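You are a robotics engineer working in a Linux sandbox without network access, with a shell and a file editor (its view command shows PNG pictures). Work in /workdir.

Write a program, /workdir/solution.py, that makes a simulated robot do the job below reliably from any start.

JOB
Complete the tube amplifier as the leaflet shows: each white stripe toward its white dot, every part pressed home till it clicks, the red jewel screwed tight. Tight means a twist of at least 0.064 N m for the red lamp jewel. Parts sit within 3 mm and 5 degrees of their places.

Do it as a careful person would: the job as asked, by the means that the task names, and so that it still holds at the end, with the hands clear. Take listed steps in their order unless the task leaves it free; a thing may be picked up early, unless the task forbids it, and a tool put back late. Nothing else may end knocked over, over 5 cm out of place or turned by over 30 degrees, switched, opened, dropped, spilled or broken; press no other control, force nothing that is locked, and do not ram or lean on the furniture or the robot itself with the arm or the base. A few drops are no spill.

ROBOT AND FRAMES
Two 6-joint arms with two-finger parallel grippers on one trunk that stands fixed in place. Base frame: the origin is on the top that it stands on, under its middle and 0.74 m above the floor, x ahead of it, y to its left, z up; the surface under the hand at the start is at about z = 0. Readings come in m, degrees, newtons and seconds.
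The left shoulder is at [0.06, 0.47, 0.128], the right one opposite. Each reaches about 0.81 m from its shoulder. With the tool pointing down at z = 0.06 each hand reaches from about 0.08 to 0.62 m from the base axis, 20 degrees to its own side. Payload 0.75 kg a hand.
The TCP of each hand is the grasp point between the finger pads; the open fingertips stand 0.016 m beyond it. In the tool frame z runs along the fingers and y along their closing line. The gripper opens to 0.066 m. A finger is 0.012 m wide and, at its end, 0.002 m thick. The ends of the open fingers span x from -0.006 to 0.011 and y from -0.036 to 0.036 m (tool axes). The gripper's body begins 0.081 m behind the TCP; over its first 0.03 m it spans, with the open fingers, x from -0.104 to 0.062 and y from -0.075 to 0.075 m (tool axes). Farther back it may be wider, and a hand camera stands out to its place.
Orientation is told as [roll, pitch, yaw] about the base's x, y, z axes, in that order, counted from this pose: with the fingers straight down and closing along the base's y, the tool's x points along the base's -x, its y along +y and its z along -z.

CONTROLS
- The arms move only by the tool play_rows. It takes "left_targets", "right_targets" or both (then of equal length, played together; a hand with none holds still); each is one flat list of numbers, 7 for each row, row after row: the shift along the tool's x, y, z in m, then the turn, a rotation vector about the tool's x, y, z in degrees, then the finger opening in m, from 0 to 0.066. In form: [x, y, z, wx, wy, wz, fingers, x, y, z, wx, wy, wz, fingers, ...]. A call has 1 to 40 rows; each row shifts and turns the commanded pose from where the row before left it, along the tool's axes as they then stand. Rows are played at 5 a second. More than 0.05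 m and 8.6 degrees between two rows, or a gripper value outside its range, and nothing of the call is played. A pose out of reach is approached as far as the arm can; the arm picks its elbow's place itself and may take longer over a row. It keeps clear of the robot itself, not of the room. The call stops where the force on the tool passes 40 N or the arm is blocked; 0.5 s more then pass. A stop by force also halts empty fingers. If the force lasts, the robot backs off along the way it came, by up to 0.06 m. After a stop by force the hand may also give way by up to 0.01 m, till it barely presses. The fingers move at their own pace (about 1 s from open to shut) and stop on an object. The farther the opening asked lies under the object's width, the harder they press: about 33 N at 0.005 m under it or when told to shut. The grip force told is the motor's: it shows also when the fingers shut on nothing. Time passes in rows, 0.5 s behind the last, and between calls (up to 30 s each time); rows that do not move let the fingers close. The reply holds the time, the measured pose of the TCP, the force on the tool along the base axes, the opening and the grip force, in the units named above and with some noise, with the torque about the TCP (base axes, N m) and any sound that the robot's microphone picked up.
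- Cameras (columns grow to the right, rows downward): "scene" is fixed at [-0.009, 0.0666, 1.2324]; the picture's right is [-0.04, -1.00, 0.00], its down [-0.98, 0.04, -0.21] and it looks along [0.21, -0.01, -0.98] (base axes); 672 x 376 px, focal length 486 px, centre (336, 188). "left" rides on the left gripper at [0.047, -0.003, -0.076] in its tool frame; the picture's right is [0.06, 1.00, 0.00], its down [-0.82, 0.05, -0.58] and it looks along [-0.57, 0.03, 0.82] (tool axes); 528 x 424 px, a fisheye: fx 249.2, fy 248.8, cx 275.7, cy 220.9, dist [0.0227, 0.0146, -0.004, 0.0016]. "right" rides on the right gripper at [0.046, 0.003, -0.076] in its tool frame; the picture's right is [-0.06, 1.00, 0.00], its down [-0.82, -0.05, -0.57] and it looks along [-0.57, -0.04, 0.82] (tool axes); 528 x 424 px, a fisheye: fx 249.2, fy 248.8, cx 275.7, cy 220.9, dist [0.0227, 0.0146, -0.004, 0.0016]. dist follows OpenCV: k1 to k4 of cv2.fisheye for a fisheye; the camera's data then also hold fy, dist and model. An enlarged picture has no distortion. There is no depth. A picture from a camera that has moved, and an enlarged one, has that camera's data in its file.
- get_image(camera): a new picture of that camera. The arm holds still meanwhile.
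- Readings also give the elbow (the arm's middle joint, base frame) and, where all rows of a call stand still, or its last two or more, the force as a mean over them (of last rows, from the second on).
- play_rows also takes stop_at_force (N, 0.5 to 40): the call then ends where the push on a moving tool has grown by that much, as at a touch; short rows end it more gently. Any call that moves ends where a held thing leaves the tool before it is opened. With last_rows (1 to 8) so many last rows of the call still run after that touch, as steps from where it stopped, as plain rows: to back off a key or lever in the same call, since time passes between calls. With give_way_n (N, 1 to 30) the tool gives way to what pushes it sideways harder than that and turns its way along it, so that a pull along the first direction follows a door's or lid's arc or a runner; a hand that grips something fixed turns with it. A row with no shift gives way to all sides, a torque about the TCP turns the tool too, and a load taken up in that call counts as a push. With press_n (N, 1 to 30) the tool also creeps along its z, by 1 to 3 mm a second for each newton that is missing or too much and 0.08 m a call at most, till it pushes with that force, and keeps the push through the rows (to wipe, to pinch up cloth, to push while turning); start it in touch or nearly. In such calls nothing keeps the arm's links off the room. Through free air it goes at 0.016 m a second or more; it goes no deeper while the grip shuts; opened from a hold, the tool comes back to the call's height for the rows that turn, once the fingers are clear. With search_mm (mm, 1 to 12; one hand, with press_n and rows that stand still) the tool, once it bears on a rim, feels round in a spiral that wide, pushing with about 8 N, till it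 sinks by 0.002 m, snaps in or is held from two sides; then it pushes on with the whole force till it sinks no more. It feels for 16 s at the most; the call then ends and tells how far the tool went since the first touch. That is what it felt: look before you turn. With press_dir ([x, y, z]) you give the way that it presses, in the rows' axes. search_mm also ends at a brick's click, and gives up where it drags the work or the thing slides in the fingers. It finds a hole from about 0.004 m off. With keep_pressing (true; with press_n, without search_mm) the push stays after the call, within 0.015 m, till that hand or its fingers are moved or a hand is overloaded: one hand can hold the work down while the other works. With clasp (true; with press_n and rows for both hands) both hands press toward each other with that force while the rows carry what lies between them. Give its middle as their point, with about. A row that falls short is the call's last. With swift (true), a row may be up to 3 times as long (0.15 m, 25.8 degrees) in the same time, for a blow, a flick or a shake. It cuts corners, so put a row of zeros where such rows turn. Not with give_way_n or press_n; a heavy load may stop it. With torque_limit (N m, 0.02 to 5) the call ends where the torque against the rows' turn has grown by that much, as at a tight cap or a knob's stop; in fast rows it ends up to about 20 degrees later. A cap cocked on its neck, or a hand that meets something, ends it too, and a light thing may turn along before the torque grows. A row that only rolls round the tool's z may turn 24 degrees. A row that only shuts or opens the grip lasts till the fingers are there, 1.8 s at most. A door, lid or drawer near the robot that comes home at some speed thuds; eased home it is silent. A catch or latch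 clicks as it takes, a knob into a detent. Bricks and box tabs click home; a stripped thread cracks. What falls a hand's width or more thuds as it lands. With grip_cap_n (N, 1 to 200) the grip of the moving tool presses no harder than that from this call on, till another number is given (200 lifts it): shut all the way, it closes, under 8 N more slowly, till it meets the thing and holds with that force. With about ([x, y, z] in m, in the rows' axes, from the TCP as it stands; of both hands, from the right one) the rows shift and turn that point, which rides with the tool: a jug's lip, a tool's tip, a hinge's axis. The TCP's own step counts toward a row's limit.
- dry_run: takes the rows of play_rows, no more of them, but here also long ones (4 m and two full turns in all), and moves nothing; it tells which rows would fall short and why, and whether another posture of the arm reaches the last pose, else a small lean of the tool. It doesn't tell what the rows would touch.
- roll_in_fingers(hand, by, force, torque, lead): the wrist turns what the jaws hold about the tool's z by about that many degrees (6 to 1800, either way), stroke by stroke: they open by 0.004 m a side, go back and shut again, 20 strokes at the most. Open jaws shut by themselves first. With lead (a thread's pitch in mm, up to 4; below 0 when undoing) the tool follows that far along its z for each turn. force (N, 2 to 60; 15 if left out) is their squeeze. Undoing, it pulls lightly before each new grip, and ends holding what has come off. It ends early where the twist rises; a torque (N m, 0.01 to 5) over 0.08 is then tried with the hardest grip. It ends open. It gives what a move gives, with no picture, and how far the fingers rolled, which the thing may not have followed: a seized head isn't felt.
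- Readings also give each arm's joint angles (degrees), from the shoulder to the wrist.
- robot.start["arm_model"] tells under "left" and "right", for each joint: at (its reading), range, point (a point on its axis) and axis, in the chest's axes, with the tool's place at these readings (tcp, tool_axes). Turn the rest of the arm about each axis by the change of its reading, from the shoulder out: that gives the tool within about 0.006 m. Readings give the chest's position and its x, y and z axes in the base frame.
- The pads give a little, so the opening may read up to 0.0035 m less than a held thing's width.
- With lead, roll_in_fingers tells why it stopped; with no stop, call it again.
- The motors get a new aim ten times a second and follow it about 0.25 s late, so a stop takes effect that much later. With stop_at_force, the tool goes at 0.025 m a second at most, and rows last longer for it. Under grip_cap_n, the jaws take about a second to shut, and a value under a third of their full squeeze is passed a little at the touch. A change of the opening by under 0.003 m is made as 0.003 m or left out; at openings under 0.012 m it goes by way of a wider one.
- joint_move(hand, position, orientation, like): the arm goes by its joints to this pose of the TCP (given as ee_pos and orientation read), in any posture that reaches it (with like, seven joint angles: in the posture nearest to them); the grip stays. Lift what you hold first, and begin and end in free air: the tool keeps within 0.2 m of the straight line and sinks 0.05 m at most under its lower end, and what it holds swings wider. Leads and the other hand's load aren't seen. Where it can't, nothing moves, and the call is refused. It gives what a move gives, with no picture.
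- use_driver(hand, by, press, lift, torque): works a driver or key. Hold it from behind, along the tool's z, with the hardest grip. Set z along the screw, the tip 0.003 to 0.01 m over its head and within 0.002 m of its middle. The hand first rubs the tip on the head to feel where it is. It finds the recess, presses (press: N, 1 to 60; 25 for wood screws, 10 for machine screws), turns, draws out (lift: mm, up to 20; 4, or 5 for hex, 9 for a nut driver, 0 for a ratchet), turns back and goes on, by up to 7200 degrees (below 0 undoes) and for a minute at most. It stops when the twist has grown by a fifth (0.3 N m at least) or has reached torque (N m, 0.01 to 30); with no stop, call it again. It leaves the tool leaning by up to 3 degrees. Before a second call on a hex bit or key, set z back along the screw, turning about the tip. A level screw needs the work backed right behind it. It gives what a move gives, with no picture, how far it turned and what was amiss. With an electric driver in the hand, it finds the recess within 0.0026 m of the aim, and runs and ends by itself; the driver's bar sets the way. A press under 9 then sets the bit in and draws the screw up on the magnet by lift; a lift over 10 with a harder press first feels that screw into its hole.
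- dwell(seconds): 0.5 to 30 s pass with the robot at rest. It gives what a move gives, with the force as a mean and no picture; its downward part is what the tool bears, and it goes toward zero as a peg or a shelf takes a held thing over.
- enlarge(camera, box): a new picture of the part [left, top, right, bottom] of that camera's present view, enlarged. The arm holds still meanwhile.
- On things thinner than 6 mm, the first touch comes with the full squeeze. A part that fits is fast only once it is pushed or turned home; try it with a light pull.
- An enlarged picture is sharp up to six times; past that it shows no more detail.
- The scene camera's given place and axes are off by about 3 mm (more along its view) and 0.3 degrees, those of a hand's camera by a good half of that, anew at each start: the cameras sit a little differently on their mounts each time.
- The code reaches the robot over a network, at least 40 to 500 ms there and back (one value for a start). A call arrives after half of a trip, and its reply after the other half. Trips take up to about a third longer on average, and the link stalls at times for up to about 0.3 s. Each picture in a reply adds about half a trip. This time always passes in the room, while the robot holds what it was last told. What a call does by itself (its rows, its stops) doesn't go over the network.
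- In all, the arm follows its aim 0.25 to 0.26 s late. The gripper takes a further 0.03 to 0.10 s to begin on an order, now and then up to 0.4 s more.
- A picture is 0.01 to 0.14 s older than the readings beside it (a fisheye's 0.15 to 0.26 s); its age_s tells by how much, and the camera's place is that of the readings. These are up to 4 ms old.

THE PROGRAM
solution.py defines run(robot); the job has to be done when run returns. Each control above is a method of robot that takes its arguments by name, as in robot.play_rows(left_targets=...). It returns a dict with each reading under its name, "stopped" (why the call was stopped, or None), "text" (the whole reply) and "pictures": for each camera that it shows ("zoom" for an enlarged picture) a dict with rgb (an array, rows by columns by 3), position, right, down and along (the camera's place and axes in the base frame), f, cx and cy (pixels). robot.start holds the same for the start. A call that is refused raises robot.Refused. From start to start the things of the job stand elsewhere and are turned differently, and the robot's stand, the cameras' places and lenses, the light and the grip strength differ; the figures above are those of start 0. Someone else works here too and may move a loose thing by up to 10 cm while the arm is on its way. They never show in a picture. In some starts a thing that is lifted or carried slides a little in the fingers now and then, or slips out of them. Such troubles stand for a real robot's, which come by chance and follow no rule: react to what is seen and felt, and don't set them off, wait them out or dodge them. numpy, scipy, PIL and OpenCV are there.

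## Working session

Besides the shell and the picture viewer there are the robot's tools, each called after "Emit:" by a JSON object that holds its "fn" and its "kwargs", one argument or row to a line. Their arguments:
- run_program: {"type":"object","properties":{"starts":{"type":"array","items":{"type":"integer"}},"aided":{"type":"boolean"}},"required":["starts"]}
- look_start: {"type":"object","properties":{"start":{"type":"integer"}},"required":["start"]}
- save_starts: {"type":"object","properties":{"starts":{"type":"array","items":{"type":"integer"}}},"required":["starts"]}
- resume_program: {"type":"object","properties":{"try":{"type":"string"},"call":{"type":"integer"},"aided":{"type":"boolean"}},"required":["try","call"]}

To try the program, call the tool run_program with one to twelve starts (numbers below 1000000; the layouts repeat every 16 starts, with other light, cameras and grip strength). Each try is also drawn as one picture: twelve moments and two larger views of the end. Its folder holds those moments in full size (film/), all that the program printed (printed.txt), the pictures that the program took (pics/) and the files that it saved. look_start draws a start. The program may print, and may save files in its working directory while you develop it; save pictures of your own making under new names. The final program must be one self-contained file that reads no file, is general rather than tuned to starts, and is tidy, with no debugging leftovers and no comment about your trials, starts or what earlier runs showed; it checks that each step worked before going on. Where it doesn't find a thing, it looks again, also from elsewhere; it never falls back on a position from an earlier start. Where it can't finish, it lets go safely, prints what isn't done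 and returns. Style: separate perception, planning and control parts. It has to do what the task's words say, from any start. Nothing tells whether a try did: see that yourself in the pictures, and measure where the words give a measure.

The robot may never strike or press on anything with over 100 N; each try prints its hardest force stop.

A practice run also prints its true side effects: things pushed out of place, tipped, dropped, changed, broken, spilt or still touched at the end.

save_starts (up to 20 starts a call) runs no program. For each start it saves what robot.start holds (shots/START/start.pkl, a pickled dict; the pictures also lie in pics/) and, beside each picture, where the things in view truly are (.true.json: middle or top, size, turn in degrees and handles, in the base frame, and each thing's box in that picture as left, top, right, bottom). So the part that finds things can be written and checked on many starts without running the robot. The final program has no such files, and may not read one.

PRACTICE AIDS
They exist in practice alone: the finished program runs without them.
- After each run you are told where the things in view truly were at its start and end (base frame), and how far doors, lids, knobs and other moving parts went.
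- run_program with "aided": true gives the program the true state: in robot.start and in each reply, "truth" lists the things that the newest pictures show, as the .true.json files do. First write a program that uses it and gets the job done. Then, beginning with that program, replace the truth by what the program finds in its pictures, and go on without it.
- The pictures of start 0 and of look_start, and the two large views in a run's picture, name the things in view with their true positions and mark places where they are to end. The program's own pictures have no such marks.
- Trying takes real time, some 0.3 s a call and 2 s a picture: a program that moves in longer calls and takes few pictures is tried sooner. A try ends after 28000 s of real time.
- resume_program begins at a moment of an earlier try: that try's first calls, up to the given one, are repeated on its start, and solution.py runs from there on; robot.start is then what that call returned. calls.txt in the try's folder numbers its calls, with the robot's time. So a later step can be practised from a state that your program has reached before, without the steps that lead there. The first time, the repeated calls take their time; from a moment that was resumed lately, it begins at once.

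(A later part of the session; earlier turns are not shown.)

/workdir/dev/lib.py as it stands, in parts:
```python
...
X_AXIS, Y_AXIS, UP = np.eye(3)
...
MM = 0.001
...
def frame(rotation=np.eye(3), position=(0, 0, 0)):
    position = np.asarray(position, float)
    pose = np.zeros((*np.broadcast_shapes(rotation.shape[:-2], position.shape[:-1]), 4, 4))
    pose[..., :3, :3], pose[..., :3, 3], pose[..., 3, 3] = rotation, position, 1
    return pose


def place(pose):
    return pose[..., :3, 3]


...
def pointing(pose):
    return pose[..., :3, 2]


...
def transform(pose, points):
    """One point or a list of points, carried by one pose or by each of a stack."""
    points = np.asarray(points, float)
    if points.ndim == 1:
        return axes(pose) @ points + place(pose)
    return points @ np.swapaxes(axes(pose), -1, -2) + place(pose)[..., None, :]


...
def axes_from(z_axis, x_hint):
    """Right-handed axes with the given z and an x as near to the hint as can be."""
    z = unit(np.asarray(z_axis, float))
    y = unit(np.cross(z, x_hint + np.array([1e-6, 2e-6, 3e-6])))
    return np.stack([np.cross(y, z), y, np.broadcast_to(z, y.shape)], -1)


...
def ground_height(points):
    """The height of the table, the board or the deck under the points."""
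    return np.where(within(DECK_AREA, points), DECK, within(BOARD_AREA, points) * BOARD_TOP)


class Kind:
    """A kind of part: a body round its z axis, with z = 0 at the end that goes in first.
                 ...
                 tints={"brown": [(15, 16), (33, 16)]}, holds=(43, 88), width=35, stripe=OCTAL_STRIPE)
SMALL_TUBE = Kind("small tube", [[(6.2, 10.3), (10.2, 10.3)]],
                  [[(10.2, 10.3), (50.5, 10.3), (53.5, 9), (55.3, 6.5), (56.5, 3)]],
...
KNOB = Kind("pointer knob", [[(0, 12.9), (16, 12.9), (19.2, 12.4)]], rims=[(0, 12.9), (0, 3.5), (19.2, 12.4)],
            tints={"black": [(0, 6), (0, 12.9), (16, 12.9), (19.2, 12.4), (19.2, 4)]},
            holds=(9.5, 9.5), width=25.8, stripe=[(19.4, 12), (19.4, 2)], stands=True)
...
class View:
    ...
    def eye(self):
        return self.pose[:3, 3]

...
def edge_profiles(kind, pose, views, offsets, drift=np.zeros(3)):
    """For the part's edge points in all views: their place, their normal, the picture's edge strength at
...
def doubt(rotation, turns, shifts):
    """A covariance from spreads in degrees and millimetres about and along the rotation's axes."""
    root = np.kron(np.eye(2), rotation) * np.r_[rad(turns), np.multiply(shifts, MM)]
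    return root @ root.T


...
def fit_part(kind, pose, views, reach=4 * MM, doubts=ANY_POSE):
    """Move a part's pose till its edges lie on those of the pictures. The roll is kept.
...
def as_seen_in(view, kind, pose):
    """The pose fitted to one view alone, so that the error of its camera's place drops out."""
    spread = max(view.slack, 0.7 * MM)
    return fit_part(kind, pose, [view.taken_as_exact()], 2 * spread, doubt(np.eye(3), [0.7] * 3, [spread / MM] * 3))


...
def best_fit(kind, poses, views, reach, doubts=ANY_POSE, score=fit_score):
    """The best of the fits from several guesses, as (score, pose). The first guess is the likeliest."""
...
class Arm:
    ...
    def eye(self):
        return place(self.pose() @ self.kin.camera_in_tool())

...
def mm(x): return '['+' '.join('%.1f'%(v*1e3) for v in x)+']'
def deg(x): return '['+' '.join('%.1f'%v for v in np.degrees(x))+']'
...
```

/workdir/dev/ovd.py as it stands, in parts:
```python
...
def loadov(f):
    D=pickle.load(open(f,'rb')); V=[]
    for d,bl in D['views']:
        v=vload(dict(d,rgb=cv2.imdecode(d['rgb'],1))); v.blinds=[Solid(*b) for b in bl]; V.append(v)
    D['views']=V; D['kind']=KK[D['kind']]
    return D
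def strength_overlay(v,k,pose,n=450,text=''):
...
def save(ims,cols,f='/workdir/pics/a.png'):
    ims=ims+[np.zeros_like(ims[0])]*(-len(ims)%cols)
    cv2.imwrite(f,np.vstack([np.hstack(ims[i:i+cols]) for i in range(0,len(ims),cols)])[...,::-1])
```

```bash
cd /workdir; cat runs/021_start12/printed.txt | tail -5; grep -v "^    #" runs/021_start12/log.txt; grep "play8" runs/021_start12/log.txt | cut -c1-400 | sed -n '1,3p;7,12p'
```

```text
POISED (-0.035, 0.02) 2 False [-0.3 -0.7 2.0]
CREEP [-0.3 -0.3 -0.3] [3.2, 5.4, 1.3]
CREEP [-0.3 -0.1 -0.3] [2.6, 5.7, 6.5]
CREEP [-0.3 -0.0 -0.3] [1.4, 3.2, 3.7]
DWELL [-0.3 -0.0 -0.3] [1.2, 2.4, 3.1]
UP20 [-0.6 -1.9 9.0]
UP30 [-0.6 -2.3 19.5]
POISED (-0.035, 0.02) 4 False [-0.3 -0.9 4.3]
CREEP [-0.1 -0.2 -0.4] [2.8, 5.3, 5.7]
CREEP [-0.0 0.1 -0.4] [2.6, 6.6, 6.3]
CREEP [-0.0 0.1 -0.4] [3.0, 5.3, 6.6]
DWELL [-0.0 0.1 -0.4] [2.5, 5.8, 4.7]
UP20 [-0.2 -1.0 11.0]
UP30 [-0.6 -1.2 18.5]
POISED (-0.035, 0.02) 4 True [0.0 -0.3 3.9]
CREEP [0.2 -0.0 -0.5] [3.2, 5.6, 5.7]
CREEP [0.3 0.2 -0.5] [2.8, 6.0, 5.0]
CREEP [0.3 0.1 -0.4] [2.0, 6.7, 6.4]
DWELL [0.3 0.1 -0.4] [1.3, 5.2, 5.4]
UP20 [-0.6 -1.3 11.2]
UP30 [-0.7 -1.9 21.5]
POISED (-0.035, 0.02) 20 False [0.4 -0.1 5.9]
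CREEP [0.1 -0.3 -0.4] [-3.2, -6.2, 19.7]
CREEP [0.2 -0.2 -0.3] [-3.2, -6.1, 21.9]
CREEP [0.1 -0.2 -0.3] [-3.5, -7.1, 21.2]
DWELL [0.2 -0.1 -0.3] [-3.5, -7.4, 21.7]
UP20 [0.1 -0.2 -0.5]
UP30 [-0.3 -1.1 6.4]
POISED (-0.035, 0.02) 20 True [0.3 0.6 8.3]
CREEP [0.1 0.6 -0.3] [-1.9, -3.4, 20.6]
CREEP [0.1 0.6 -0.2] [-2.9, -6.2, 21.6]
CREEP [0.1 0.7 -0.2] [-3.3, -6.6, 22.1]
DWELL [0.1 0.7 -0.3] [-2.7, -6.2, 21.1]
UP20 [-0.0 -0.6 -0.3]
UP30 [-0.6 -1.9 9.4]
POISED (0.035, -0.09) 2 False [-6.5 4.9 11.1]
CREEP [-6.4 4.1 10.0] [-6.4, -1.8, 5.4]
CREEP [-6.4 4.0 9.9] [-5.6, -1.4, 4.7]
CREEP [-6.4 4.0 9.8] [-5.9, -2.1, 3.9]
DWELL [-6.4 4.0 9.8] [-5.0, -1.8, 3.6]
UP20 [-3.7 2.0 21.9]
UP30 [0.4 -0.0 32.9]
POISED (0.035, -0.09) 4 False [-6.7 3.6 9.4]
CREEP [-6.6 3.5 8.9] [-6.7, -1.5, 5.1]
CREEP [-6.5 3.5 8.9] [-6.7, -1.6, 4.0]
CREEP [-6.5 3.5 8.9] [-6.0, -0.9, 6.3]
DWELL [-6.5 3.5 8.9] [-7.0, -1.8, 6.1]
UP20 [-4.1 -0.2 19.7]
UP30 [-2.3 -0.7 27.4]
POISED (0.035, -0.09) 4 True [-6.3 4.3 9.3]
CREEP [-6.4 3.9 8.9] [-9.5, -4.0, 6.3]
CREEP [-6.4 3.8 8.9] [-8.2, -2.3, 6.8]
CREEP [-6.4 3.8 8.9] [-8.5, -2.6, 7.1]
DWELL [-6.3 3.8 8.9] [-8.9, -2.8, 5.0]
UP20 [-4.8 1.4 15.8]
UP30 [-2.1 -0.9 26.1]
POISED (0.035, -0.09) 20 False [-6.4 3.3 6.7]
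CREEP [-7.5 4.8 -0.6] [-8.5, -2.4, 20.9]
CREEP [-7.5 4.8 -0.6] [-9.0, -3.4, 20.9]
CREEP [-7.4 4.8 -0.6] [-7.9, -4.5, 21.2]
DWELL [-7.4 4.8 -0.6] [-9.9, -4.0, 21.1]
UP20 [-6.0 2.6 8.2]
UP30 [-4.5 1.8 14.5]
POISED (0.035, -0.09) 20 True [-6.0 2.8 7.3]
CREEP [-6.7 4.0 -0.8] [-9.0, -3.5, 20.8]
CREEP [-6.7 4.0 -0.8] [-9.0, -3.1, 21.5]
CREEP [-6.6 4.1 -0.7] [-8.7, -3.5, 22.0]
DWELL [-6.6 4.1 -0.7] [-9.0, -3.1, 21.0]
UP20 [-6.2 2.3 6.8]
UP30 [-3.9 0.9 14.6]
    #15 t22.9 r play8 p[-35.3 19.7 72.7] F[3.2, 5.4, 1.3] T[-0.03, 0.08, 0.02] gap 0.0/24 
    #16 t25.1 r play8 p[-35.3 19.9 72.7] F[2.6, 5.7, 6.5] T[-0.17, 0.07, 0.06] gap 0.0/24 
    #17 t27.4 r play8 p[-35.3 20.0 72.7] F[1.4, 3.2, 3.7] T[-0.1, 0.12, 0.06] gap 0.0/24 
    #35 t51.5 r play8 p[-34.8 20.0 72.5] F[3.2, 5.6, 5.7] T[-0.18, 0.08, 0.04] gap 0.0/24 
    #36 t53.8 r play8 p[-34.7 20.2 72.5] F[2.8, 6.0, 5.0] T[-0.15, 0.08, -0.01] gap 0.0/24 
    #37 t56.1 r play8 p[-34.7 20.1 72.6] F[2.0, 6.7, 6.4] T[-0.14, 0.1, 0.01] gap 0.0/24 
    #45 t65.9 r play8 p[-34.9 19.7 72.6] F[-3.2, -6.2, 19.7] T[-0.46, 0.24, -0.03] gap 0.0/24 
    #46 t68.2 r play8 p[-34.8 19.8 72.7] F[-3.2, -6.1, 21.9] T[-0.49, 0.27, 0.01] gap 0.0/24 
    #47 t70.4 r play8 p[-34.9 19.8 72.7] F[-3.5, -7.1, 21.2] T[-0.48, 0.28, 0.02] gap 0.0/24 
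```

```bash
cd /workdir/dev; cat ovd.py; cat t31.py; ls ../runs/019_start100/ov | tail -70 | grep pkl | tr '\n' ' '; cat ../src/s4_view.py | sed -n 75,179p
```

```text
from data import *
def loadov(f):
    D=pickle.load(open(f,'rb')); V=[]
    for d,bl in D['views']:
        v=vload(dict(d,rgb=cv2.imdecode(d['rgb'],1))); v.blinds=[Solid(*b) for b in bl]; V.append(v)
    D['views']=V; D['kind']=KK[D['kind']]
    return D
def strength_overlay(v,k,pose,n=450,text=''):
    c=transform(pose,k.middle); half=max(k.height*0.62,2*k.radius*0.9)
    A=axes_from(c-v.eye,v.pose[:3,0]); im=centred(v,c,half,n)
    im=(255*(im/255.)**0.6).astype(np.uint8)
    pr=edge_profiles(k,pose,[v],np.linspace(-0.6,0.6,9)*MM)
    if pr is not None:
        l=(pr[0]-v.eye)@A; uv=(l[:,:2]/l[:,2:]*length(c-v.eye)+half)/2/half*n-.5
        for u,s in zip(uv,pr[2].max(1)):
            col=(0,255,0) if s>.5 else (255,255,0) if s>.2 else (255,0,0)
            cv2.circle(im,(int(u[0]*16),int(u[1]*16)),12,col,-1,cv2.LINE_AA,4)
    cv2.putText(im,text,(8,n-6),0,0.5,(0,255,255),1,cv2.LINE_AA)
    return im
def save(ims,cols,f='/workdir/pics/a.png'):
    ims=ims+[np.zeros_like(ims[0])]*(-len(ims)%cols)
    cv2.imwrite(f,np.vstack([np.hstack(ims[i:i+cols]) for i in range(0,len(ims),cols)])[...,::-1])
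from ovd import *
import glob
V=[]
for f in sorted(glob.glob('/workdir/runs/01[4-9]*/ov/*.pkl')):
    D=pickle.load(open(f,'rb'))
    if D['kind']=='pointer knob': V.append((f,D['name']))
print([(f.split('runs/')[1][:-4],n[-4:]) for f,n in V])
1162.pkl 1169.pkl 1173.pkl 1185.pkl 1189.pkl 1204.pkl 1220.pkl 1239.pkl 1243.pkl 1256.pkl 1266.pkl 1275.pkl 1296.pkl 1300.pkl 1316.pkl 1328.pkl 1338.pkl 1356.pkl 1360.pkl 1376.pkl 1391.pkl 1405.pkl 1424.pkl 1442.pkl 1461.pkl 1479.pkl 1498.pkl 1516.pkl 1536.pkl 1553.pkl 1585.pkl 1603.pkl 1623.pkl 1641.pkl 1659.pkl         return local[..., :2] * (angle * self._bent(angle) / out) * self.focal + self.centre

    def rays(self, pixels):
        flat = (np.asarray(pixels, float) - self.centre) / self.focal
        if self.fisheye is None:
            local = np.concatenate([flat, np.ones_like(flat[..., :1])], -1)
        else:
            angle = out = np.linalg.norm(flat, axis=-1, keepdims=True) + 1e-12
            for _ in range(8):
                angle = out / self._bent(angle)
            local = np.concatenate([flat * np.sin(angle) / out, np.cos(angle)], -1)
        return unit(local @ self.pose[:3, :3].T)

    def on_level(self, pixels, height):
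        rays = self.rays(pixels)
        return self.eye + rays * (height - self.eye[2]) / np.minimum(rays[..., 2:], -1e-3)

    def shows(self, pixels, margin=3):
        return np.all((pixels > margin) & (pixels < self.size - 1 - margin), -1)

    def edge_normals(self, points, tangents, outward):
        """Where edge points fall in the picture, and the edges' outward normals there."""
        pixels = self.project(points)
        along = self.project(points + 1e-4 * tangents) - pixels
        normals = unit(np.stack([along[:, 1], -along[:, 0]], 1))
        facing = np.sum(normals * (self.project(points + 1e-4 * outward) - pixels), 1, keepdims=True)
        return pixels, normals * np.where(facing < 0, -1, 1)


def peak_offsets(strength, offsets, reach):
    """For each row of strengths: the refined offset and the height of its best peak."""
    best = np.clip(np.argmax(strength * np.exp(-0.5 * (offsets / reach) ** 2), 1), 2, len(offsets) - 3)
    rows = np.arange(len(best))
    before, top, after = (strength[rows, best + k] for k in (-2, 0, 2))
    shift = 0.5 * (before - after) / np.minimum(before - 2 * top + after, -1e-3)
    return offsets[best] + np.clip(shift, -1, 1) * (offsets[2] - offsets[0]), top


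# ======================================================================================
# Perception: the chassis
# ======================================================================================

def chassis_marks():
    """Edge points on the chassis with normals that point from bright to dark."""
    rings = [((*p, OCTAL_TOP), 0.0155, 24, 1) for p in OCTAL_SOCKETS]
    rings += [((*p, NOVAL_TOP), 0.011, 20, 1) for p in NOVAL_SOCKETS]
    rings += [((*p, NOVAL_TOP), 0.0065, 14, -1) for p in NOVAL_SOCKETS]
    rings += [((*p, DECK), 0.002, 8, 1) for p in WHITE_DOTS]
    drawn = [(*circle(centre, radius, count), sign) for centre, radius, count, sign in rings]
    return np.concatenate([p for p, _, _ in drawn]), np.concatenate([n * sign for _, n, sign in drawn])


MARKS, MARK_NORMALS = chassis_marks()
MARK_TANGENTS = np.cross(MARK_NORMALS, UP)


def search_chassis(view, reach, turns):
    """Camera poses at which the chassis marks match the picture roughly, the best first."""
    blurred = cv2.GaussianBlur(np.log(view.gray() + 10), (0, 0), 2.0)
    slope = np.stack([cv2.Sobel(blurred, -1, 1, 0), cv2.Sobel(blurred, -1, 0, 1)], -1)
    slope /= np.linalg.norm(slope, axis=-1, keepdims=True) + 0.15
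    xs, ys = (np.arange(-r, r + 1e-6, 0.004) for r in reach)
    shifts = np.stack([*np.meshgrid(xs, ys), np.zeros((len(ys), len(xs)))], -1).reshape(-1, 3)
    found = []
    for turn in turns:
        pose = nudged(view.pose, np.r_[0, 0, turn, 0, 0, 0], view.eye)
        scores = []
        for chunk in np.array_split(shifts, len(shifts) // 1500 + 1):
            points = MARKS[::3] + chunk[:, None]
            pixels = view.project(points, pose)
            normals = unit(view.project(points + 1e-4 * MARK_NORMALS[::3], pose) - pixels)
            scores.append(np.sum(-np.sum(sample(slope, pixels) * normals, -1) * view.shows(pixels), 1))
        scores = np.concatenate(scores)
        for _ in range(2):
            best = np.argmax(scores)
            found.append((scores[best], shifted(pose, -shifts[best])))
            scores[np.linalg.norm(shifts - shifts[best], axis=1) < 0.02] = -np.inf
    return [pose for _, pose in sorted(found, key=lambda item: -item[0])]


def fit_chassis(view, pose, reaches=(6, 4, 2.5, 1.5)):
    """Refine a camera pose on the marks. Returns it, its weights and the count of marks met."""
    gray, seen = view.gray(), copy(view)
    seen.pose = pose
    spread = np.r_[[0.05] * 3, [0.01] * 3]
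    for reach in reaches:
        pixels, normals = seen.edge_normals(MARKS, MARK_TANGENTS, MARK_NORMALS)
        offsets = np.arange(-reach - 1, reach + 1.01, 0.5)
        profile = sample(gray, pixels[:, None] + normals[:, None] * offsets[:, None])
        gaps, strength = peak_offsets(profile[:, :-4] - profile[:, 4:], offsets[2:-2], reach)
        usable = seen.shows(pixels) & (strength > 12)
        slopes = np.stack([np.sum((seen.project(MARKS, nudged(seen.pose, 1e-5 * e, DECK_MIDDLE)) - pixels)
                                  * normals, 1) * 1e5 for e in np.eye(6)], 1)
        step = np.zeros(6)
        for scale in (reach, reach / 2, reach / 4, reach / 4):
            weight = usable / (1 + ((slopes @ step - gaps) / scale) ** 2)
            information = slopes.T @ (slopes * weight[:, None]) + np.diag(spread ** -2.0)
            step = np.linalg.solve(information, slopes.T @ (weight * gaps))
        seen.pose = nudged(seen.pose, step, DECK_MIDDLE)
    met = int(np.sum(usable & (np.abs(slopes @ step - gaps) < 0.4)))
    floor = np.diag(np.r_[[rad(0.04)] * 3, [0.00012] * 3] ** 2)
    weights = np.linalg.cholesky(np.linalg.inv(0.25 * np.linalg.inv(information) + floor)).T
    return seen.pose, weights, met
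```

```bash
cd /workdir/dev; python3 t31.py; cat > t32.py <<'E'
from ovd import *
ims=[]
for f in ('1360','1376','1391','1405'):
    D=loadov(f'/workdir/runs/019_start100/ov/{f}.pkl')
    for v in D['views']:
        ims.append(strength_overlay(v,D['kind'],D['after'],400,f+D['name'][-4:]))
D=loadov(f'/workdir/runs/019_start100/ov/1424.pkl'); ims.append(strength_overlay(D['views'][1],D['kind'],D['after'],400,'1424'))
save(ims,4)
E
python3 t32.py
```

```text
[('016_start12/ov/0008', 'firm'), ('016_start12/ov/0041', 'firm'), ('016_start12/ov/0055', 'held'), ('017_start12/ov/0008', 'firm'), ('017_start12/ov/0041', 'firm'), ('017_start12/ov/0074', 'firm'), ('017_start12/ov/0107', 'firm'), ('018_start12/ov/0008', 'firm'), ('018_start12/ov/0023', 'held'), ('018_start12/ov/0030', 'held'), ('018_start12/ov/0040', 'held'), ('018_start12/ov/0047', 'held'), ('018_start12/ov/0054', 'held'), ('018_start12/ov/0061', 'held'), ('018_start12/ov/0068', 'held'), ('018_start12/ov/0082', 'rest'), ('019_start100/ov/1360', 'firm'), ('019_start100/ov/1376', 'firm'), ('019_start100/ov/1391', 'firm'), ('019_start100/ov/1405', 'held'), ('019_start100/ov/1424', 'held'), ('019_start100/ov/1442', 'held'), ('019_start100/ov/1461', 'held'), ('019_start100/ov/1479', 'held'), ('019_start100/ov/1498', 'held'), ('019_start100/ov/1516', 'held'), ('019_start100/ov/1536', 'held'), ('019_start100/ov/1553', 'held'), ('019_start100/ov/1585', 'held'), ('019_start100/ov/1603', 'held'), ('019_start100/ov/1623', 'held'), ('019_start100/ov/1641', 'held'), ('019_start100/ov/1659', 'held')]
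```

View /workdir/pics/a.png

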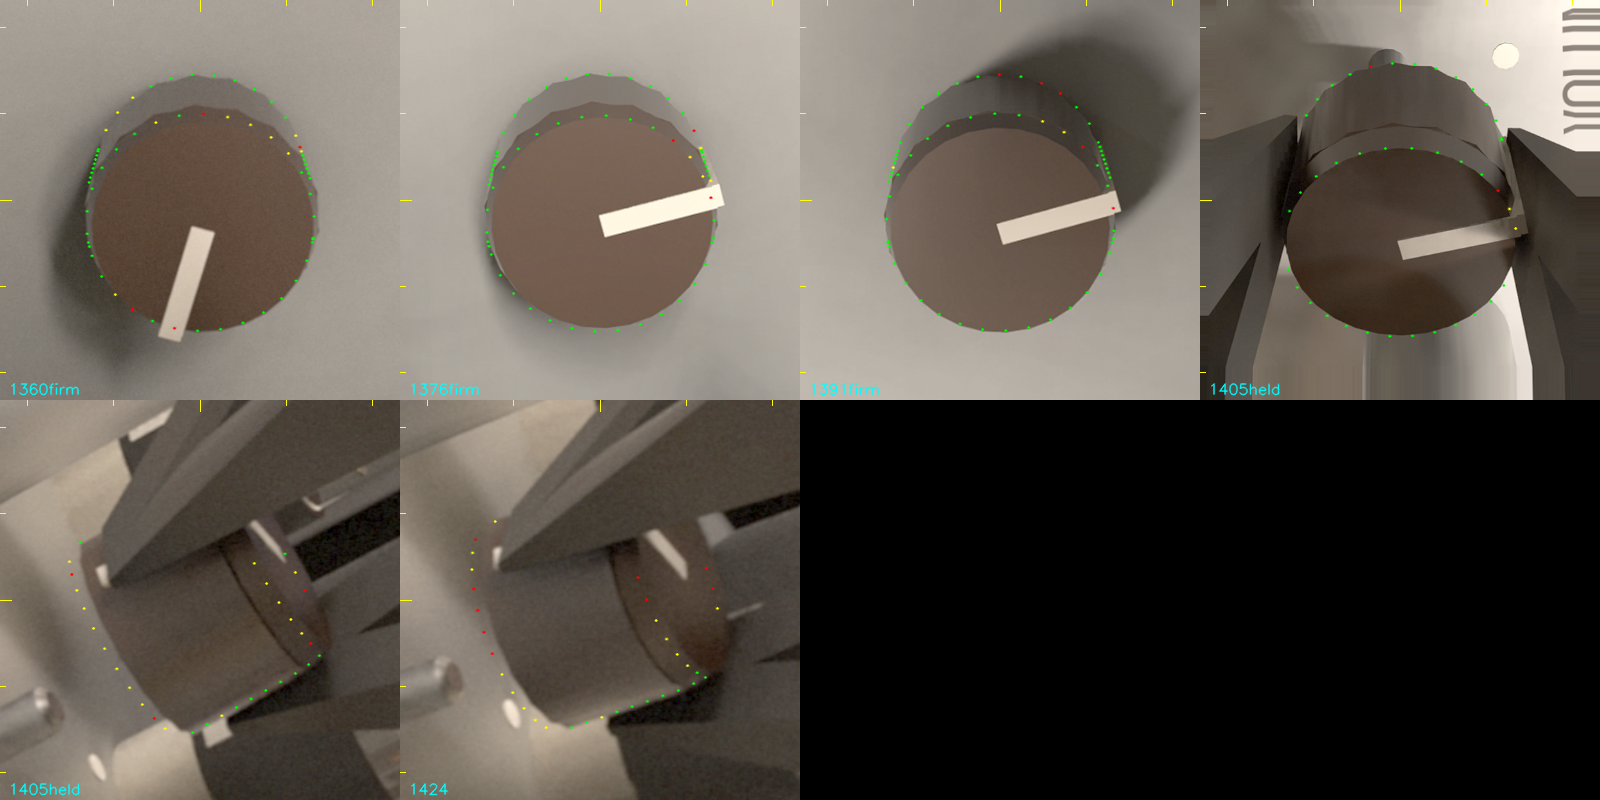

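```bash
cd /workdir/dev; grep -h -A14 "pointer knob" ../shots/*/pics/000_scene.true.json 2>/dev/null | tr -d ' \n' | cut -c1-700; echo; cat > t33.py <<'E'
from ovd import *
import lib
from scipy.optimize import minimize
F=['016_start12/ov/0008','016_start12/ov/0041','017_start12/ov/0074','018_start12/ov/0008','019_start100/ov/1360','019_start100/ov/1376','019_start100/ov/1391']
H=['016_start12/ov/0055','018_start12/ov/0023','018_start12/ov/0030','018_start12/ov/0047','018_start12/ov/0082','019_start100/ov/1405','019_start100/ov/1424']
Ds=[loadov(f'/workdir/runs/{f}.pkl') for f in F]; Hs=[loadov(f'/workdir/runs/{f}.pkl') for f in H]
for D in Ds+Hs: print(mm(place(D['after'])),deg(pointing(D['after'])[:2]))
def kind(r1,h1,r2,h2):
    return Kind("pointer knob", [[(0, r1), (h1, r1)],[(h1,r2), (h2, r2)]], rims=[(0, r1), (0, 3.5), (h1,r1),(h2, r2)],tints={"black": [(0, 6), (0, 12.9), (16, 12.9), (19.2, 12.4), (19.2, 4)]},holds=(9.5, 9.5), width=25.8, stripe=[(19.4, 12), (19.4, 2)], stands=True)
def sc(k,pose,views):
    t=0
    for v in views:
        p=as_seen_in(v,k,pose) if v.slack else pose
        pr=edge_profiles(k,p,[v],np.linspace(-0.2,0.2,3)*MM)
        t+=np.maximum(pr[2],0).mean()
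    return t/len(views)
def total(x,show=False):
    k=kind(*x); out=[]
    for D in Ds:
        p=D['after']; p=frame(axes_from(UP,p[:3,0]),[*transform(p,KNOB.middle)[:2],ground_height(place(p))])
        p=fit_part(k,p,D['views'],2*MM,doubt(np.eye(3),(.05,.05,1),(3,3,.3))); out.append(sc(k,p,D['views'])); D['fit']=p
    for D in Hs:
        c=transform(D['after'],KNOB.middle); p=frame(axes_from(UP,D['after'][:3,0]),c-k.middle)
        p=best_fit(k,[p],D['views'],3*MM,doubt(np.eye(3),(2,2,1),(3,3,3)),edge_score)[1]; out.append(sc(k,p,D['views'])); D['fit']=p
    if show: print(np.round(out,2))
    return np.mean(out)
x=np.array([12.9,16,12.4,19.2]); 
for it in range(2):
  for i,vals in ((1,np.arange(14,18.1,.5)),(3,np.arange(17,20.1,.5)),(0,np.arange(12.6,13.5,.2)),(2,np.arange(11.6,12.9,.2))):
    s=[]
    for v in vals:
        y=x.copy(); y[i]=v; s.append(total(y))
    x[i]=vals[np.argmax(s)]; print(i,vals,np.round(s,3))
print(x); total(x,True); k=kind(*x)
for D in Hs: print(mm(place(D['fit'])),deg(pointing(D['fit'])[:2]))
save([strength_overlay(v,k,as_seen_in(v,k,D['fit']) if v.slack else D['fit'],320) for D in [Ds[0],Ds[5],Ds[6]]+Hs[1:] for v in D['views']],5)
E
time python3 t33.py
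```

```text
{"time_s":0.0,"things":[{"name":"amplifierchassis","centre":[0.347,0.13,0.069],"size":[0.36,0.21,0.12],"yaw":-90.0,"tilt":0,"foot_top_z":[0.009,0.129],"box":[234,101,379,195]},{"name":"smalltube","centre":[0.173,0.185,0.01],"size":[0.021,0.021,0.057],"yaw":176.0,"tilt":90,"foot_top_z":[-0.004,0.024],"box":[275,216,298,224]},{"name":"smalltube","centre":[0.423,-0.124,0.019],"size":[0.021,0.021,0.057],"yaw":173.0,"tilt":90,"foot_top_z":[0.006,0.032]},{"name":"smalltube","centre":[0.39,-0.264,0.019],"size":[0.021,0.021,0.057],"yaw":-166.0,"tilt":90,"foot_top_z":[0.007,0.032],"box":[451,125,467,133]},{"name":"bluecapacitor","centre":[0.167,0.306,0.016],"size":[0.032,0.032,0.067],"yaw":72.0,"tilt

[-254.3 -364.1 -1.4] [-0.3 0.3]
[-85.3 -258.2 6.3] [-0.5 0.5]
[-254.3 -363.8 -1.4] [-0.1 0.4]
[-85.8 -258.0 8.9] [-0.7 0.8]
[-194.3 -419.4 -0.0] [-0.7 -0.1]
[-212.5 -128.4 -0.8] [0.6 -1.1]
[-204.2 -136.9 0.2] [2.5 2.1]
[-65.5 -13.4 84.4] [-0.2 0.1]
[-64.3 -13.2 80.6] [1.7 -1.6]
[-64.7 -12.3 83.7] [0.2 0.0]
[-65.4 -13.5 83.7] [0.2 0.1]
[-66.0 -13.2 55.5] [0.7 0.2]
[-67.4 -10.5 84.0] [0.8 4.1]
[-66.3 -9.6 82.4] [0.1 0.1]
1 [14.  14.5 15.  15.5 16.  16.5 17.  17.5 18. ] [0.284 0.286 0.298 0.306 0.299 0.294 0.28  0.284 0.283]
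3 [17.  17.5 18.  18.5 19.  19.5 20. ] [0.281 0.286 0.296 0.306 0.308 0.295 0.271]
0 [12.6 12.8 13.  13.2 13.4] [0.308 0.308 0.309 0.292 0.277]
2 [11.6 11.8 12.  12.2 12.4 12.6 12.8] [0.294 0.314 0.329 0.327 0.309 0.286 0.274]
1 [14.  14.5 15.  15.5 16.  16.5 17.  17.5 18. ] [0.305 0.307 0.322 0.329 0.326 0.314 0.3   0.301 0.288]
3 [17.  17.5 18.  18.5 19.  19.5 20. ] [0.275 0.286 0.303 0.321 0.329 0.312 0.287]
0 [12.6 12.8 13.  13.2 13.4] [0.328 0.328 0.329 0.313 0.283]
2 [11.6 11.8 12.  12.2 12.4 12.6 12.8] [0.294 0.314 0.329 0.327 0.309 0.286 0.274]
[13.  15.5 12.  19. ]
[0.29 0.3  0.34 0.3  0.33 0.32 0.31 0.33 0.34 0.35 0.34 0.36 0.35 0.34]
[-65.5 -13.4 87.0] [0.5 -0.2]
[-64.2 -13.3 81.5] [0.6 -0.5]
[-64.8 -12.1 84.8] [-0.5 0.5]
[-65.4 -13.2 84.7] [-0.3 0.4]
[-65.8 -13.2 56.1] [-0.0 0.1]
[-67.3 -10.2 84.7] [0.5 2.1]
[-66.4 -9.8 83.3] [-0.3 -0.8]
real	0m22.713s
user	0m21.717s
sys	0m0.203s
```

View /workdir/pics/a.png

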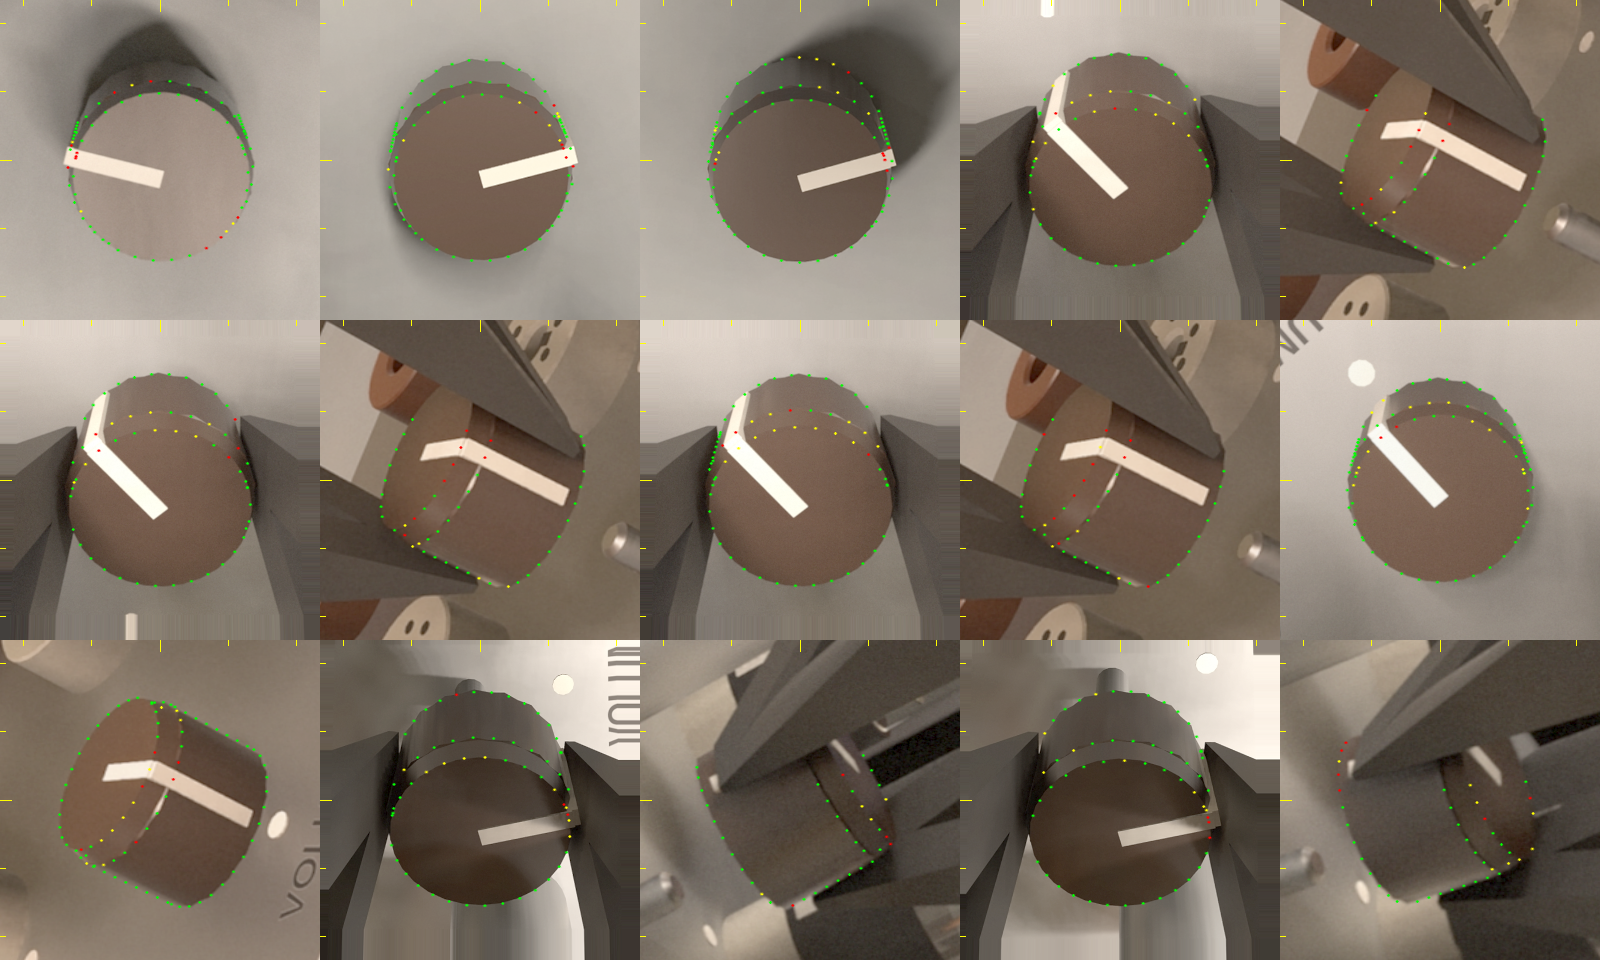

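```bash
cd /workdir; sed -n 76,207p src/s5b_search.py; sed -n 1,50p src/s3b_body.py
```

```text
    (xu, xv), (yu, yv) = (np.moveaxis(np.gradient(pixels, axis=k), -1, 0) for k in (0, 1))
    flat = (yv * along.real - yu * along.imag) + 1j * (xu * along.imag - xv * along.real)
    flat = flat ** 2 * np.abs(edge) / (np.abs(flat) ** 2 + 1e-12)
    raised = places.reshape(-1, 3) + UP * within(DECK_AREA, places).reshape(-1, 1) * DECK
    shown = ~hidden(view.blinds, raised, view.eye).reshape(places.shape[:2]) & view.shows(pixels)
    weight = shown * unit(view.eye - places)[..., 2] ** 4
    return view.eye, corners.min(0), np.dstack([flat.real * weight, flat.imag * weight, weight]).astype(np.float32)


class EdgeMap:
    """The edges of several views on level layers over a ground; where the views agree, they add up."""

    BORDER = 32

    def __init__(self, sheets, ground, area):
        self.sheets, self.ground, self.low = sheets, ground, area[0]
        self.shape = tuple(np.ceil((area[1] - area[0]) / CELL).astype(int))
        self.layer = lru_cache(12)(self._layer)

    def _layer(self, index):
        height, low = self.ground + index * LAYER, self.low - self.BORDER * CELL
        total = np.zeros((*np.add(self.shape, 2 * self.BORDER), 3), np.float32)
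        for eye, corner, sheet in self.sheets:
            scale = (eye[2] - height) / (eye[2] - SHEET_HEIGHT)
            first = (eye[:2] + (corner - eye[:2]) * scale - low) / CELL
            a = np.clip(first, 0, total.shape[:2]).astype(int)
            b = np.clip(first + np.multiply(sheet.shape[:2], scale), 0, total.shape[:2]).astype(int)
            if np.all(b > a):
                move = np.array([[scale, 0, first[1] - a[1]], [0, scale, first[0] - a[0]]])
                total[a[0]:b[0], a[1]:b[1]] += cv2.warpAffine(sheet, move, tuple((b - a)[::-1].tolist()))
        return [total[..., k] / (total[..., 2] + 0.3) for k in (0, 1)]

    def match(self, kind, pose):
        """How well the part's edges fit at every cell, for a pose given over the origin."""
        points, directions = part_edges(kind, pose, np.array([0.01, 0.0, 1.0]), 4 * MM)
        twice = 2 * np.arctan2(directions[:, 1], directions[:, 0])
        cells = np.round(points / [CELL, CELL, LAYER]).astype(int) + [self.BORDER, self.BORDER, 0]
        total = np.zeros(self.shape, np.float32)
        for k in np.argsort(cells[:, 2]):
            i, j, index = cells[k]
            for image, share in zip(self.layer(index), (np.cos(twice[k]), np.sin(twice[k]))):
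                cv2.scaleAdd(image[i:i + self.shape[0], j:j + self.shape[1]], share / len(points), total, total)
        return total

    def guesses(self, kind, poses):
        """The poses at which the part fits better than anywhere nearby, as (fit, pose)."""
        best, which = np.full(self.shape, -1, np.float32), np.zeros(self.shape, int)
        for index, pose in enumerate(poses):
            fit = self.match(kind, pose)
            which[fit > best] = index
            best = np.maximum(best, fit)
        peaks = np.argwhere((best == cv2.dilate(best, np.ones((7, 7)))) & (best > 0.05))
        return [(best[i, j], shifted(poses[which[i, j]], [*(self.low + np.array([i, j]) * CELL), self.ground]))
                for i, j in peaks]


def resting_poses(kind):
    """The ways a part can rest over the origin: lying, and standing on either end."""
    headings = np.linspace(0, 2 * np.pi, 16 if kind.short else 40, endpoint=False)
    lying = axes_from(level_directions(headings), UP)
    return [frame(lying, UP * kind.radius - lying @ kind.middle), [np.eye(4), end_for_end(kind, np.eye(4))]]


def come_to_rest(part, views):
    """The part's pose at the very height of the flat ground, if it seems to stand or lie on that."""
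    kind, axis = part.kind, pointing(part.pose)
    grounds = ground_height(np.concatenate([solid.corners for solid in part.solids()]))
    standing = abs(axis[2]) > 0.98 and kind.stands
    if np.ptp(grounds) > 0 or not (standing or abs(axis[2]) < 0.12):
        return part.pose
    rotation = axes_from(axis * ([0, 0, 1] if standing else [1, 1, 0]), axes(part.pose)[:, 0])
    height = grounds[0] + (kind.height / 2 if standing else kind.radius - 0.3 * MM)
    if abs(height - part.middle[2]) > 4 * MM:
        return part.pose
    resting = frame(rotation, [*part.middle[:2], height] - rotation @ kind.middle)
    return fit_part(kind, resting, views, 3 * MM, np.diag([0.003, 0.003, 0.1, 0.004, 0.004, 0.00005]) ** 2)


def views_of(point, views, count=4):
    """The views that show a point best."""
    usable = [v for v in views if v.shows(v.project(point), 25) and not hidden(v.blinds, point[None], v.eye)[0]]
    return sorted(usable, key=lambda view: length(view.eye - point) / view.focal[0])[:count]


def rough_guesses(views, kinds, area):
    """For each kind, lists of likely poses (lying, standing) within the area, the best first."""
    sheets = [edges_laid_flat(view) for view in views]
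    guesses = {kind: [[], []] for kind in kinds}
    for ground, extent in LEVELS:
        window = np.stack([np.maximum(extent[0], area[0]), np.minimum(extent[1], area[1])])
        if np.all(window[1] - window[0] > CELL):
            edges = EdgeMap(sheets, ground, window)
            for posture in (0, 1):
                for kind in kinds:
                    if kind.short or not (posture and ground == DECK):
                        guesses[kind][posture] += edges.guesses(kind, resting_poses(kind)[posture])
            edges.layer.cache_clear()
    return {kind: [[pose for _, pose in sorted(group, key=lambda guess: -guess[0])] for group in groups]
            for kind, groups in guesses.items()}


def best_parts(parts, wanted, least_score, doubted):
    """The best-scored parts that do not run into each other, up to wanted[kind] of each kind."""
    chosen = []
    for part in sorted(parts, key=lambda part: -part.score * 0.6 ** part.count_in(doubted)):
        if (part.score > least_score and sum(other.kind is part.kind for other in chosen) < wanted[part.kind]
                and not any(part.runs_into(other.solids()) or other.runs_into(part.solids()) for other in chosen)):
            chosen.append(part)
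    return chosen


def find_parts(views, wanted, known, area=TABLE_AREA, doubted=()):
    """Up to wanted[kind] parts of each kind that lie in the area and outside the known solids. What
    matches a doubted sighting comes last."""
    guesses, fitted = rough_guesses(views, wanted, area), []
    for kind in sorted(wanted, key=lambda kind: -kind.height):
        taken = known + [solid for part in best_parts(fitted, wanted, SURE_SCORE, doubted) for solid in part.solids()]
        for group, patience in zip(guesses[kind], (12, 16) if kind.short else (36 if kind is SMALL_TUBE else 16, 8)):
            for pose in group[:200]:
                guess, ends = Part(kind, pose), [pose, end_for_end(kind, pose)]
                seen_in = [] if guess.runs_into(taken) else views_of(guess.middle, views)
                if seen_in and max(tint_score(kind, end, seen_in, rough=True) for end in ends) > 0.33:
                    score, pose = best_fit(kind, ends, seen_in, 5 * MM)
                    part = Part(kind, pose, score * (1 if len(seen_in) > 1 else 0.8))
                    if part.can_rest() and not part.runs_into(known):
                        fitted.append(part)
                    patience -= 1
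                if not patience:
                    break
    return best_parts(fitted, wanted, FOUND_SCORE, doubted)


# ======================================================================================
# The arms: their shape
# ======================================================================================

PAD = np.array([0.003, 0.0, 0.0])
FINGER_TIP, UPPER_ARM_RADIUS, FOREARM_RADIUS = 0.016, 0.06, 0.04
# Cuts through a finger: z in the tool frame, least and greatest x, thickness.
FINGER_CUTS = np.array([[16, -3, 9, 2], [-20, -12, 14, 14], [-60, -27, 27, 26], [-81, -30, 30, 28]]) * MM
# Boxes of the hand in the tool frame: rail, camera, motor and wrist.
HAND_BOXES = np.array([[(-36, 36), (-75, 75), (-125, -81)], [(30, 63), (-16, 16), (-105, -70)],
                       [(-125, -35), (-28, 28), (-160, -82)], [(-40, 40), (-40, 40), (-240, -125)]]) * MM


@cache
def hand_solids(opening):
    """The two fingers and the boxes of the hand, in the tool frame."""
    fingers = [Solid([(x, side * (opening / 2 + out), z) for z, low, high, thickness in FINGER_CUTS
                      for x in (low, high) for out in (0, thickness)]) for side in (1, -1)]
    return fingers + [Solid.box(*box) for box in HAND_BOXES]


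def box_balls(box, radius):
    """Balls along the edges and over the faces of a box, as rows of centre and radius."""
    lines = [np.linspace(low + radius, high - radius, int((high - low) / (2.2 * radius)) + 1) for low, high in box]
    centres = grid(*lines)
    outer = np.any((centres == centres.min(0)) | (centres == centres.max(0)), 1)
    return np.c_[centres[outer], np.full(outer.sum(), 1.2 * radius)]


@cache
def hand_balls(opening):
    """Balls that fill the hand, in the tool frame."""
    balls = [box_balls(box, radius) for box, radius in zip(HAND_BOXES, (0.011, 0.011, 0.014, 0.02))]
    for z in np.array([15, 10, 4, -3, -11, -20, -30, -42, -56, -70]) * MM:
        low, high, thickness = (np.interp(-z, -FINGER_CUTS[:, 0], FINGER_CUTS[:, k]) for k in (1, 2, 3))
        radius = thickness / 2
        balls += [[(x, side * (opening / 2 + radius), z, radius) for side in (1, -1)
                   for x in np.linspace(low + radius, high - radius, 3)]]
    return np.concatenate(balls)


def part_balls(kind, pose):
    """Balls that fill a part at the given pose."""
    heights = np.linspace(0.4 * kind.radius, kind.height - 0.4 * kind.radius, int(kind.height / 0.012) + 1)
    return np.c_[transform(pose, heights[:, None] * UP), np.full(len(heights), kind.radius)]


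def rod(start, end, radius):
    body = Solid.turned_on_lathe([(-radius / 2, radius), (length(end - start) + radius / 2, radius)], sides=8)
    return body.moved(frame(axes_from(end - start, X_AXIS), start))
```

```bash
cd /workdir; grep -E "measure_held|^FILL|LINE_UP|!!|confirm" runs/019_start100/log.txt | awk '/^FILL.*small/{p=1} /^FILL.*(shield|knob)/{p=0} p' | sed -e 's/moved.*grip/grip/' -e 's/small tube//' -e 's/cpu.*//' | cut -c1-150 | head -40
```

```text
FILL@921 t1226 7  1
  confirm@926  r=True score [0.64] moved [-0.7 -0.3 -0.3] turn [0.1 -0.0 -1.8] at [-139.2 -27.2 19.8] axis [-23.7 52.1] roll -63.3 known 0 stripes ['-
  measure_held@941  r=ok score [0.55 0.5 ] grip [10.5 0.0 7.8] axis [57.3 -0.1] known 0 stripes ['-67:0.25', '-138:0.02'] 
  measure_held@953  r=ok score [0.58 0.52] grip [3.2 -0.1 14.6] axis [0.0 -0.5] known 0 stripes ['-78:0.08', '-73:0.21'] 
LINE_UP@953 t1278 
  measure_held@964  r=ok score [0.56 0.54] grip [2.9 -0.0 14.8] axis [0.3 -0.5] known 0 stripes ['78:0.06', '80:0.18'] 
  measure_held@968  r=ok score [0.57 0.52] grip [3.2 -0.3 14.4] axis [0.4 -0.3] known 0 stripes ['137:0.07', '111:0.14'] 
  measure_held@973  r=ok score [0.55 0.53] grip [3.6 -0.2 14.5] axis [0.7 -0.2] known 0 stripes ['144:0.08', '112:0.05'] 
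  measure_held@980  r=ok score [0.63 0.49] grip [3.6 0.0 14.8] axis [0.4 -0.4] known 0 stripes ['-171:0.02', '112:0.08'] 
  measure_held@985  r=ok score [0.61 0.5 ] grip [4.0 -0.4 14.4] axis [0.2 -0.2] known 0 stripes ['-161:0.06', '111:0.08'] 
  measure_held@990  r=ok score [0.6  0.49] grip [4.2 -0.5 14.4] axis [0.9 -0.2] known 0 stripes ['-161:0.05', '111:0.10'] 
  measure_held@995  r=ok score [0.59 0.49] grip [4.0 -0.6 14.5] axis [0.4 -0.1] known 0 stripes ['-160:0.06', '111:0.09'] 
  measure_held@1000  r=ok score [0.58 0.47] grip [4.0 -0.4 14.7] axis [0.5 0.0] known 0 stripes ['-152:0.11', '110:0.08'] 
!! line_up@1000 Failed: the stripe of the  was not found
FILL@1000 t1348 7  1
LINE_UP@1000 t1348 
  measure_held@1004  r=ok score [0.58 0.49] grip [4.1 -0.3 14.7] axis [0.5 0.0] known 0 stripes ['-152:0.11', '111:0.09'] 
  measure_held@1010  r=ok score [0.53 0.53] grip [3.4 0.6 15.0] axis [0.0 -0.3] known 1 stripes ['-1:0.22', '0:0.51'] 
  measure_held@1015  r=ok score [0.58 0.51] grip [4.0 0.6 14.6] axis [0.4 -0.3] known 1 stripes ['1:0.23', '-0:0.47'] 
FILL@1034 t1386 8  2
  confirm@1038  r=True score [0.62] moved [0.5 1.7 0.2] turn [-0.2 -0.7 0.6] at [137.1 -359.9 18.5] axis [-34.0 -46.1] roll 143.5 known 1 stripes ['0:
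  measure_held@1053  r=ok score [0.58 0.64] grip [12.1 0.0 5.9] axis [55.3 0.2] known 1 stripes ['4:0.09', '-97:0.05'] 
  measure_held@1064  r=ok score [0.62 0.61] grip [-9.1 -0.3 10.0] axis [55.3 -0.2] known 1 stripes ['-71:0.02', '17:0.10'] 
  measure_held@1071  r=ok score [0.6  0.57] grip [-9.1 -0.6 10.0] axis [55.3 -0.2] known 0 stripes ['-120:0.02', '-65:0.22'] 
!! close_on@1075 Lost: the fingers did not get round the 
!! hand_over@1075 Failed: the fingers did not get round the 
FILL@1075 t1458 8  2
  measure_held@1081  r=ok score [0.63 0.54] grip [-9.1 -0.1 10.3] axis [55.3 -0.1] known 0 stripes ['-119:0.02', '-67:0.22'] 
  measure_held@1092  r=ok score [0.59 0.57] grip [17.0 0.2 6.5] axis [55.4 0.1] known 1 stripes ['0:0.35', '163:0.13'] 
  measure_held@1100  r=ok score [0.53 0.58] grip [17.1 0.1 6.9] axis [55.4 0.0] known 1 stripes ['0:0.33', '-133:0.01'] 
  measure_held@1110  r=ok score [0.6  0.49] grip [3.2 0.3 15.7] axis [-0.4 -0.3] known 1 stripes ['-87:0.03', '0:0.51'] 
LINE_UP@1110 t1508 
  measure_held@1120  r=ok score [0.58 0.49] grip [4.2 -0.1 15.6] axis [-0.0 -0.1] known 1 stripes ['-94:0.02', '-0:0.47'] 
FILL@1133 t1550 9  3
  confirm@1137  r=True score [0.66] moved [1.3 0.4 0.1] turn [0.0 -0.0 -0.2] at [-165.3 -475.3 10.1] axis [56.9 6.7] roll -83.3 known 0 stripes ['-55:
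  measure_held@1151  r=ok score [0.51 0.62] grip [-7.1 0.3 6.9] axis [-57.3 0.1] known 0 stripes ['-1:0.15', '0:0.00'] 
  measure_held@1162  r=ok score [0.6  0.57] grip [1.9 -0.3 16.9] axis [0.3 -0.1] known 0 stripes ['157:0.06', '-18:0.18'] 
LINE_UP@1162 t1596 
  measure_held@1169  r=ok score [0.61 0.52] grip [2.7 -0.1 17.5] axis [-0.1 0.1] known 1 stripes ['-153:0.03', '0:0.56'] 
  measure_held@1173  r=ok score [0.58 0.55] grip [2.1 -0.6 17.7] axis [-0.1 0.1] known 1 stripes ['-127:0.06', '0:0.48'] 
```

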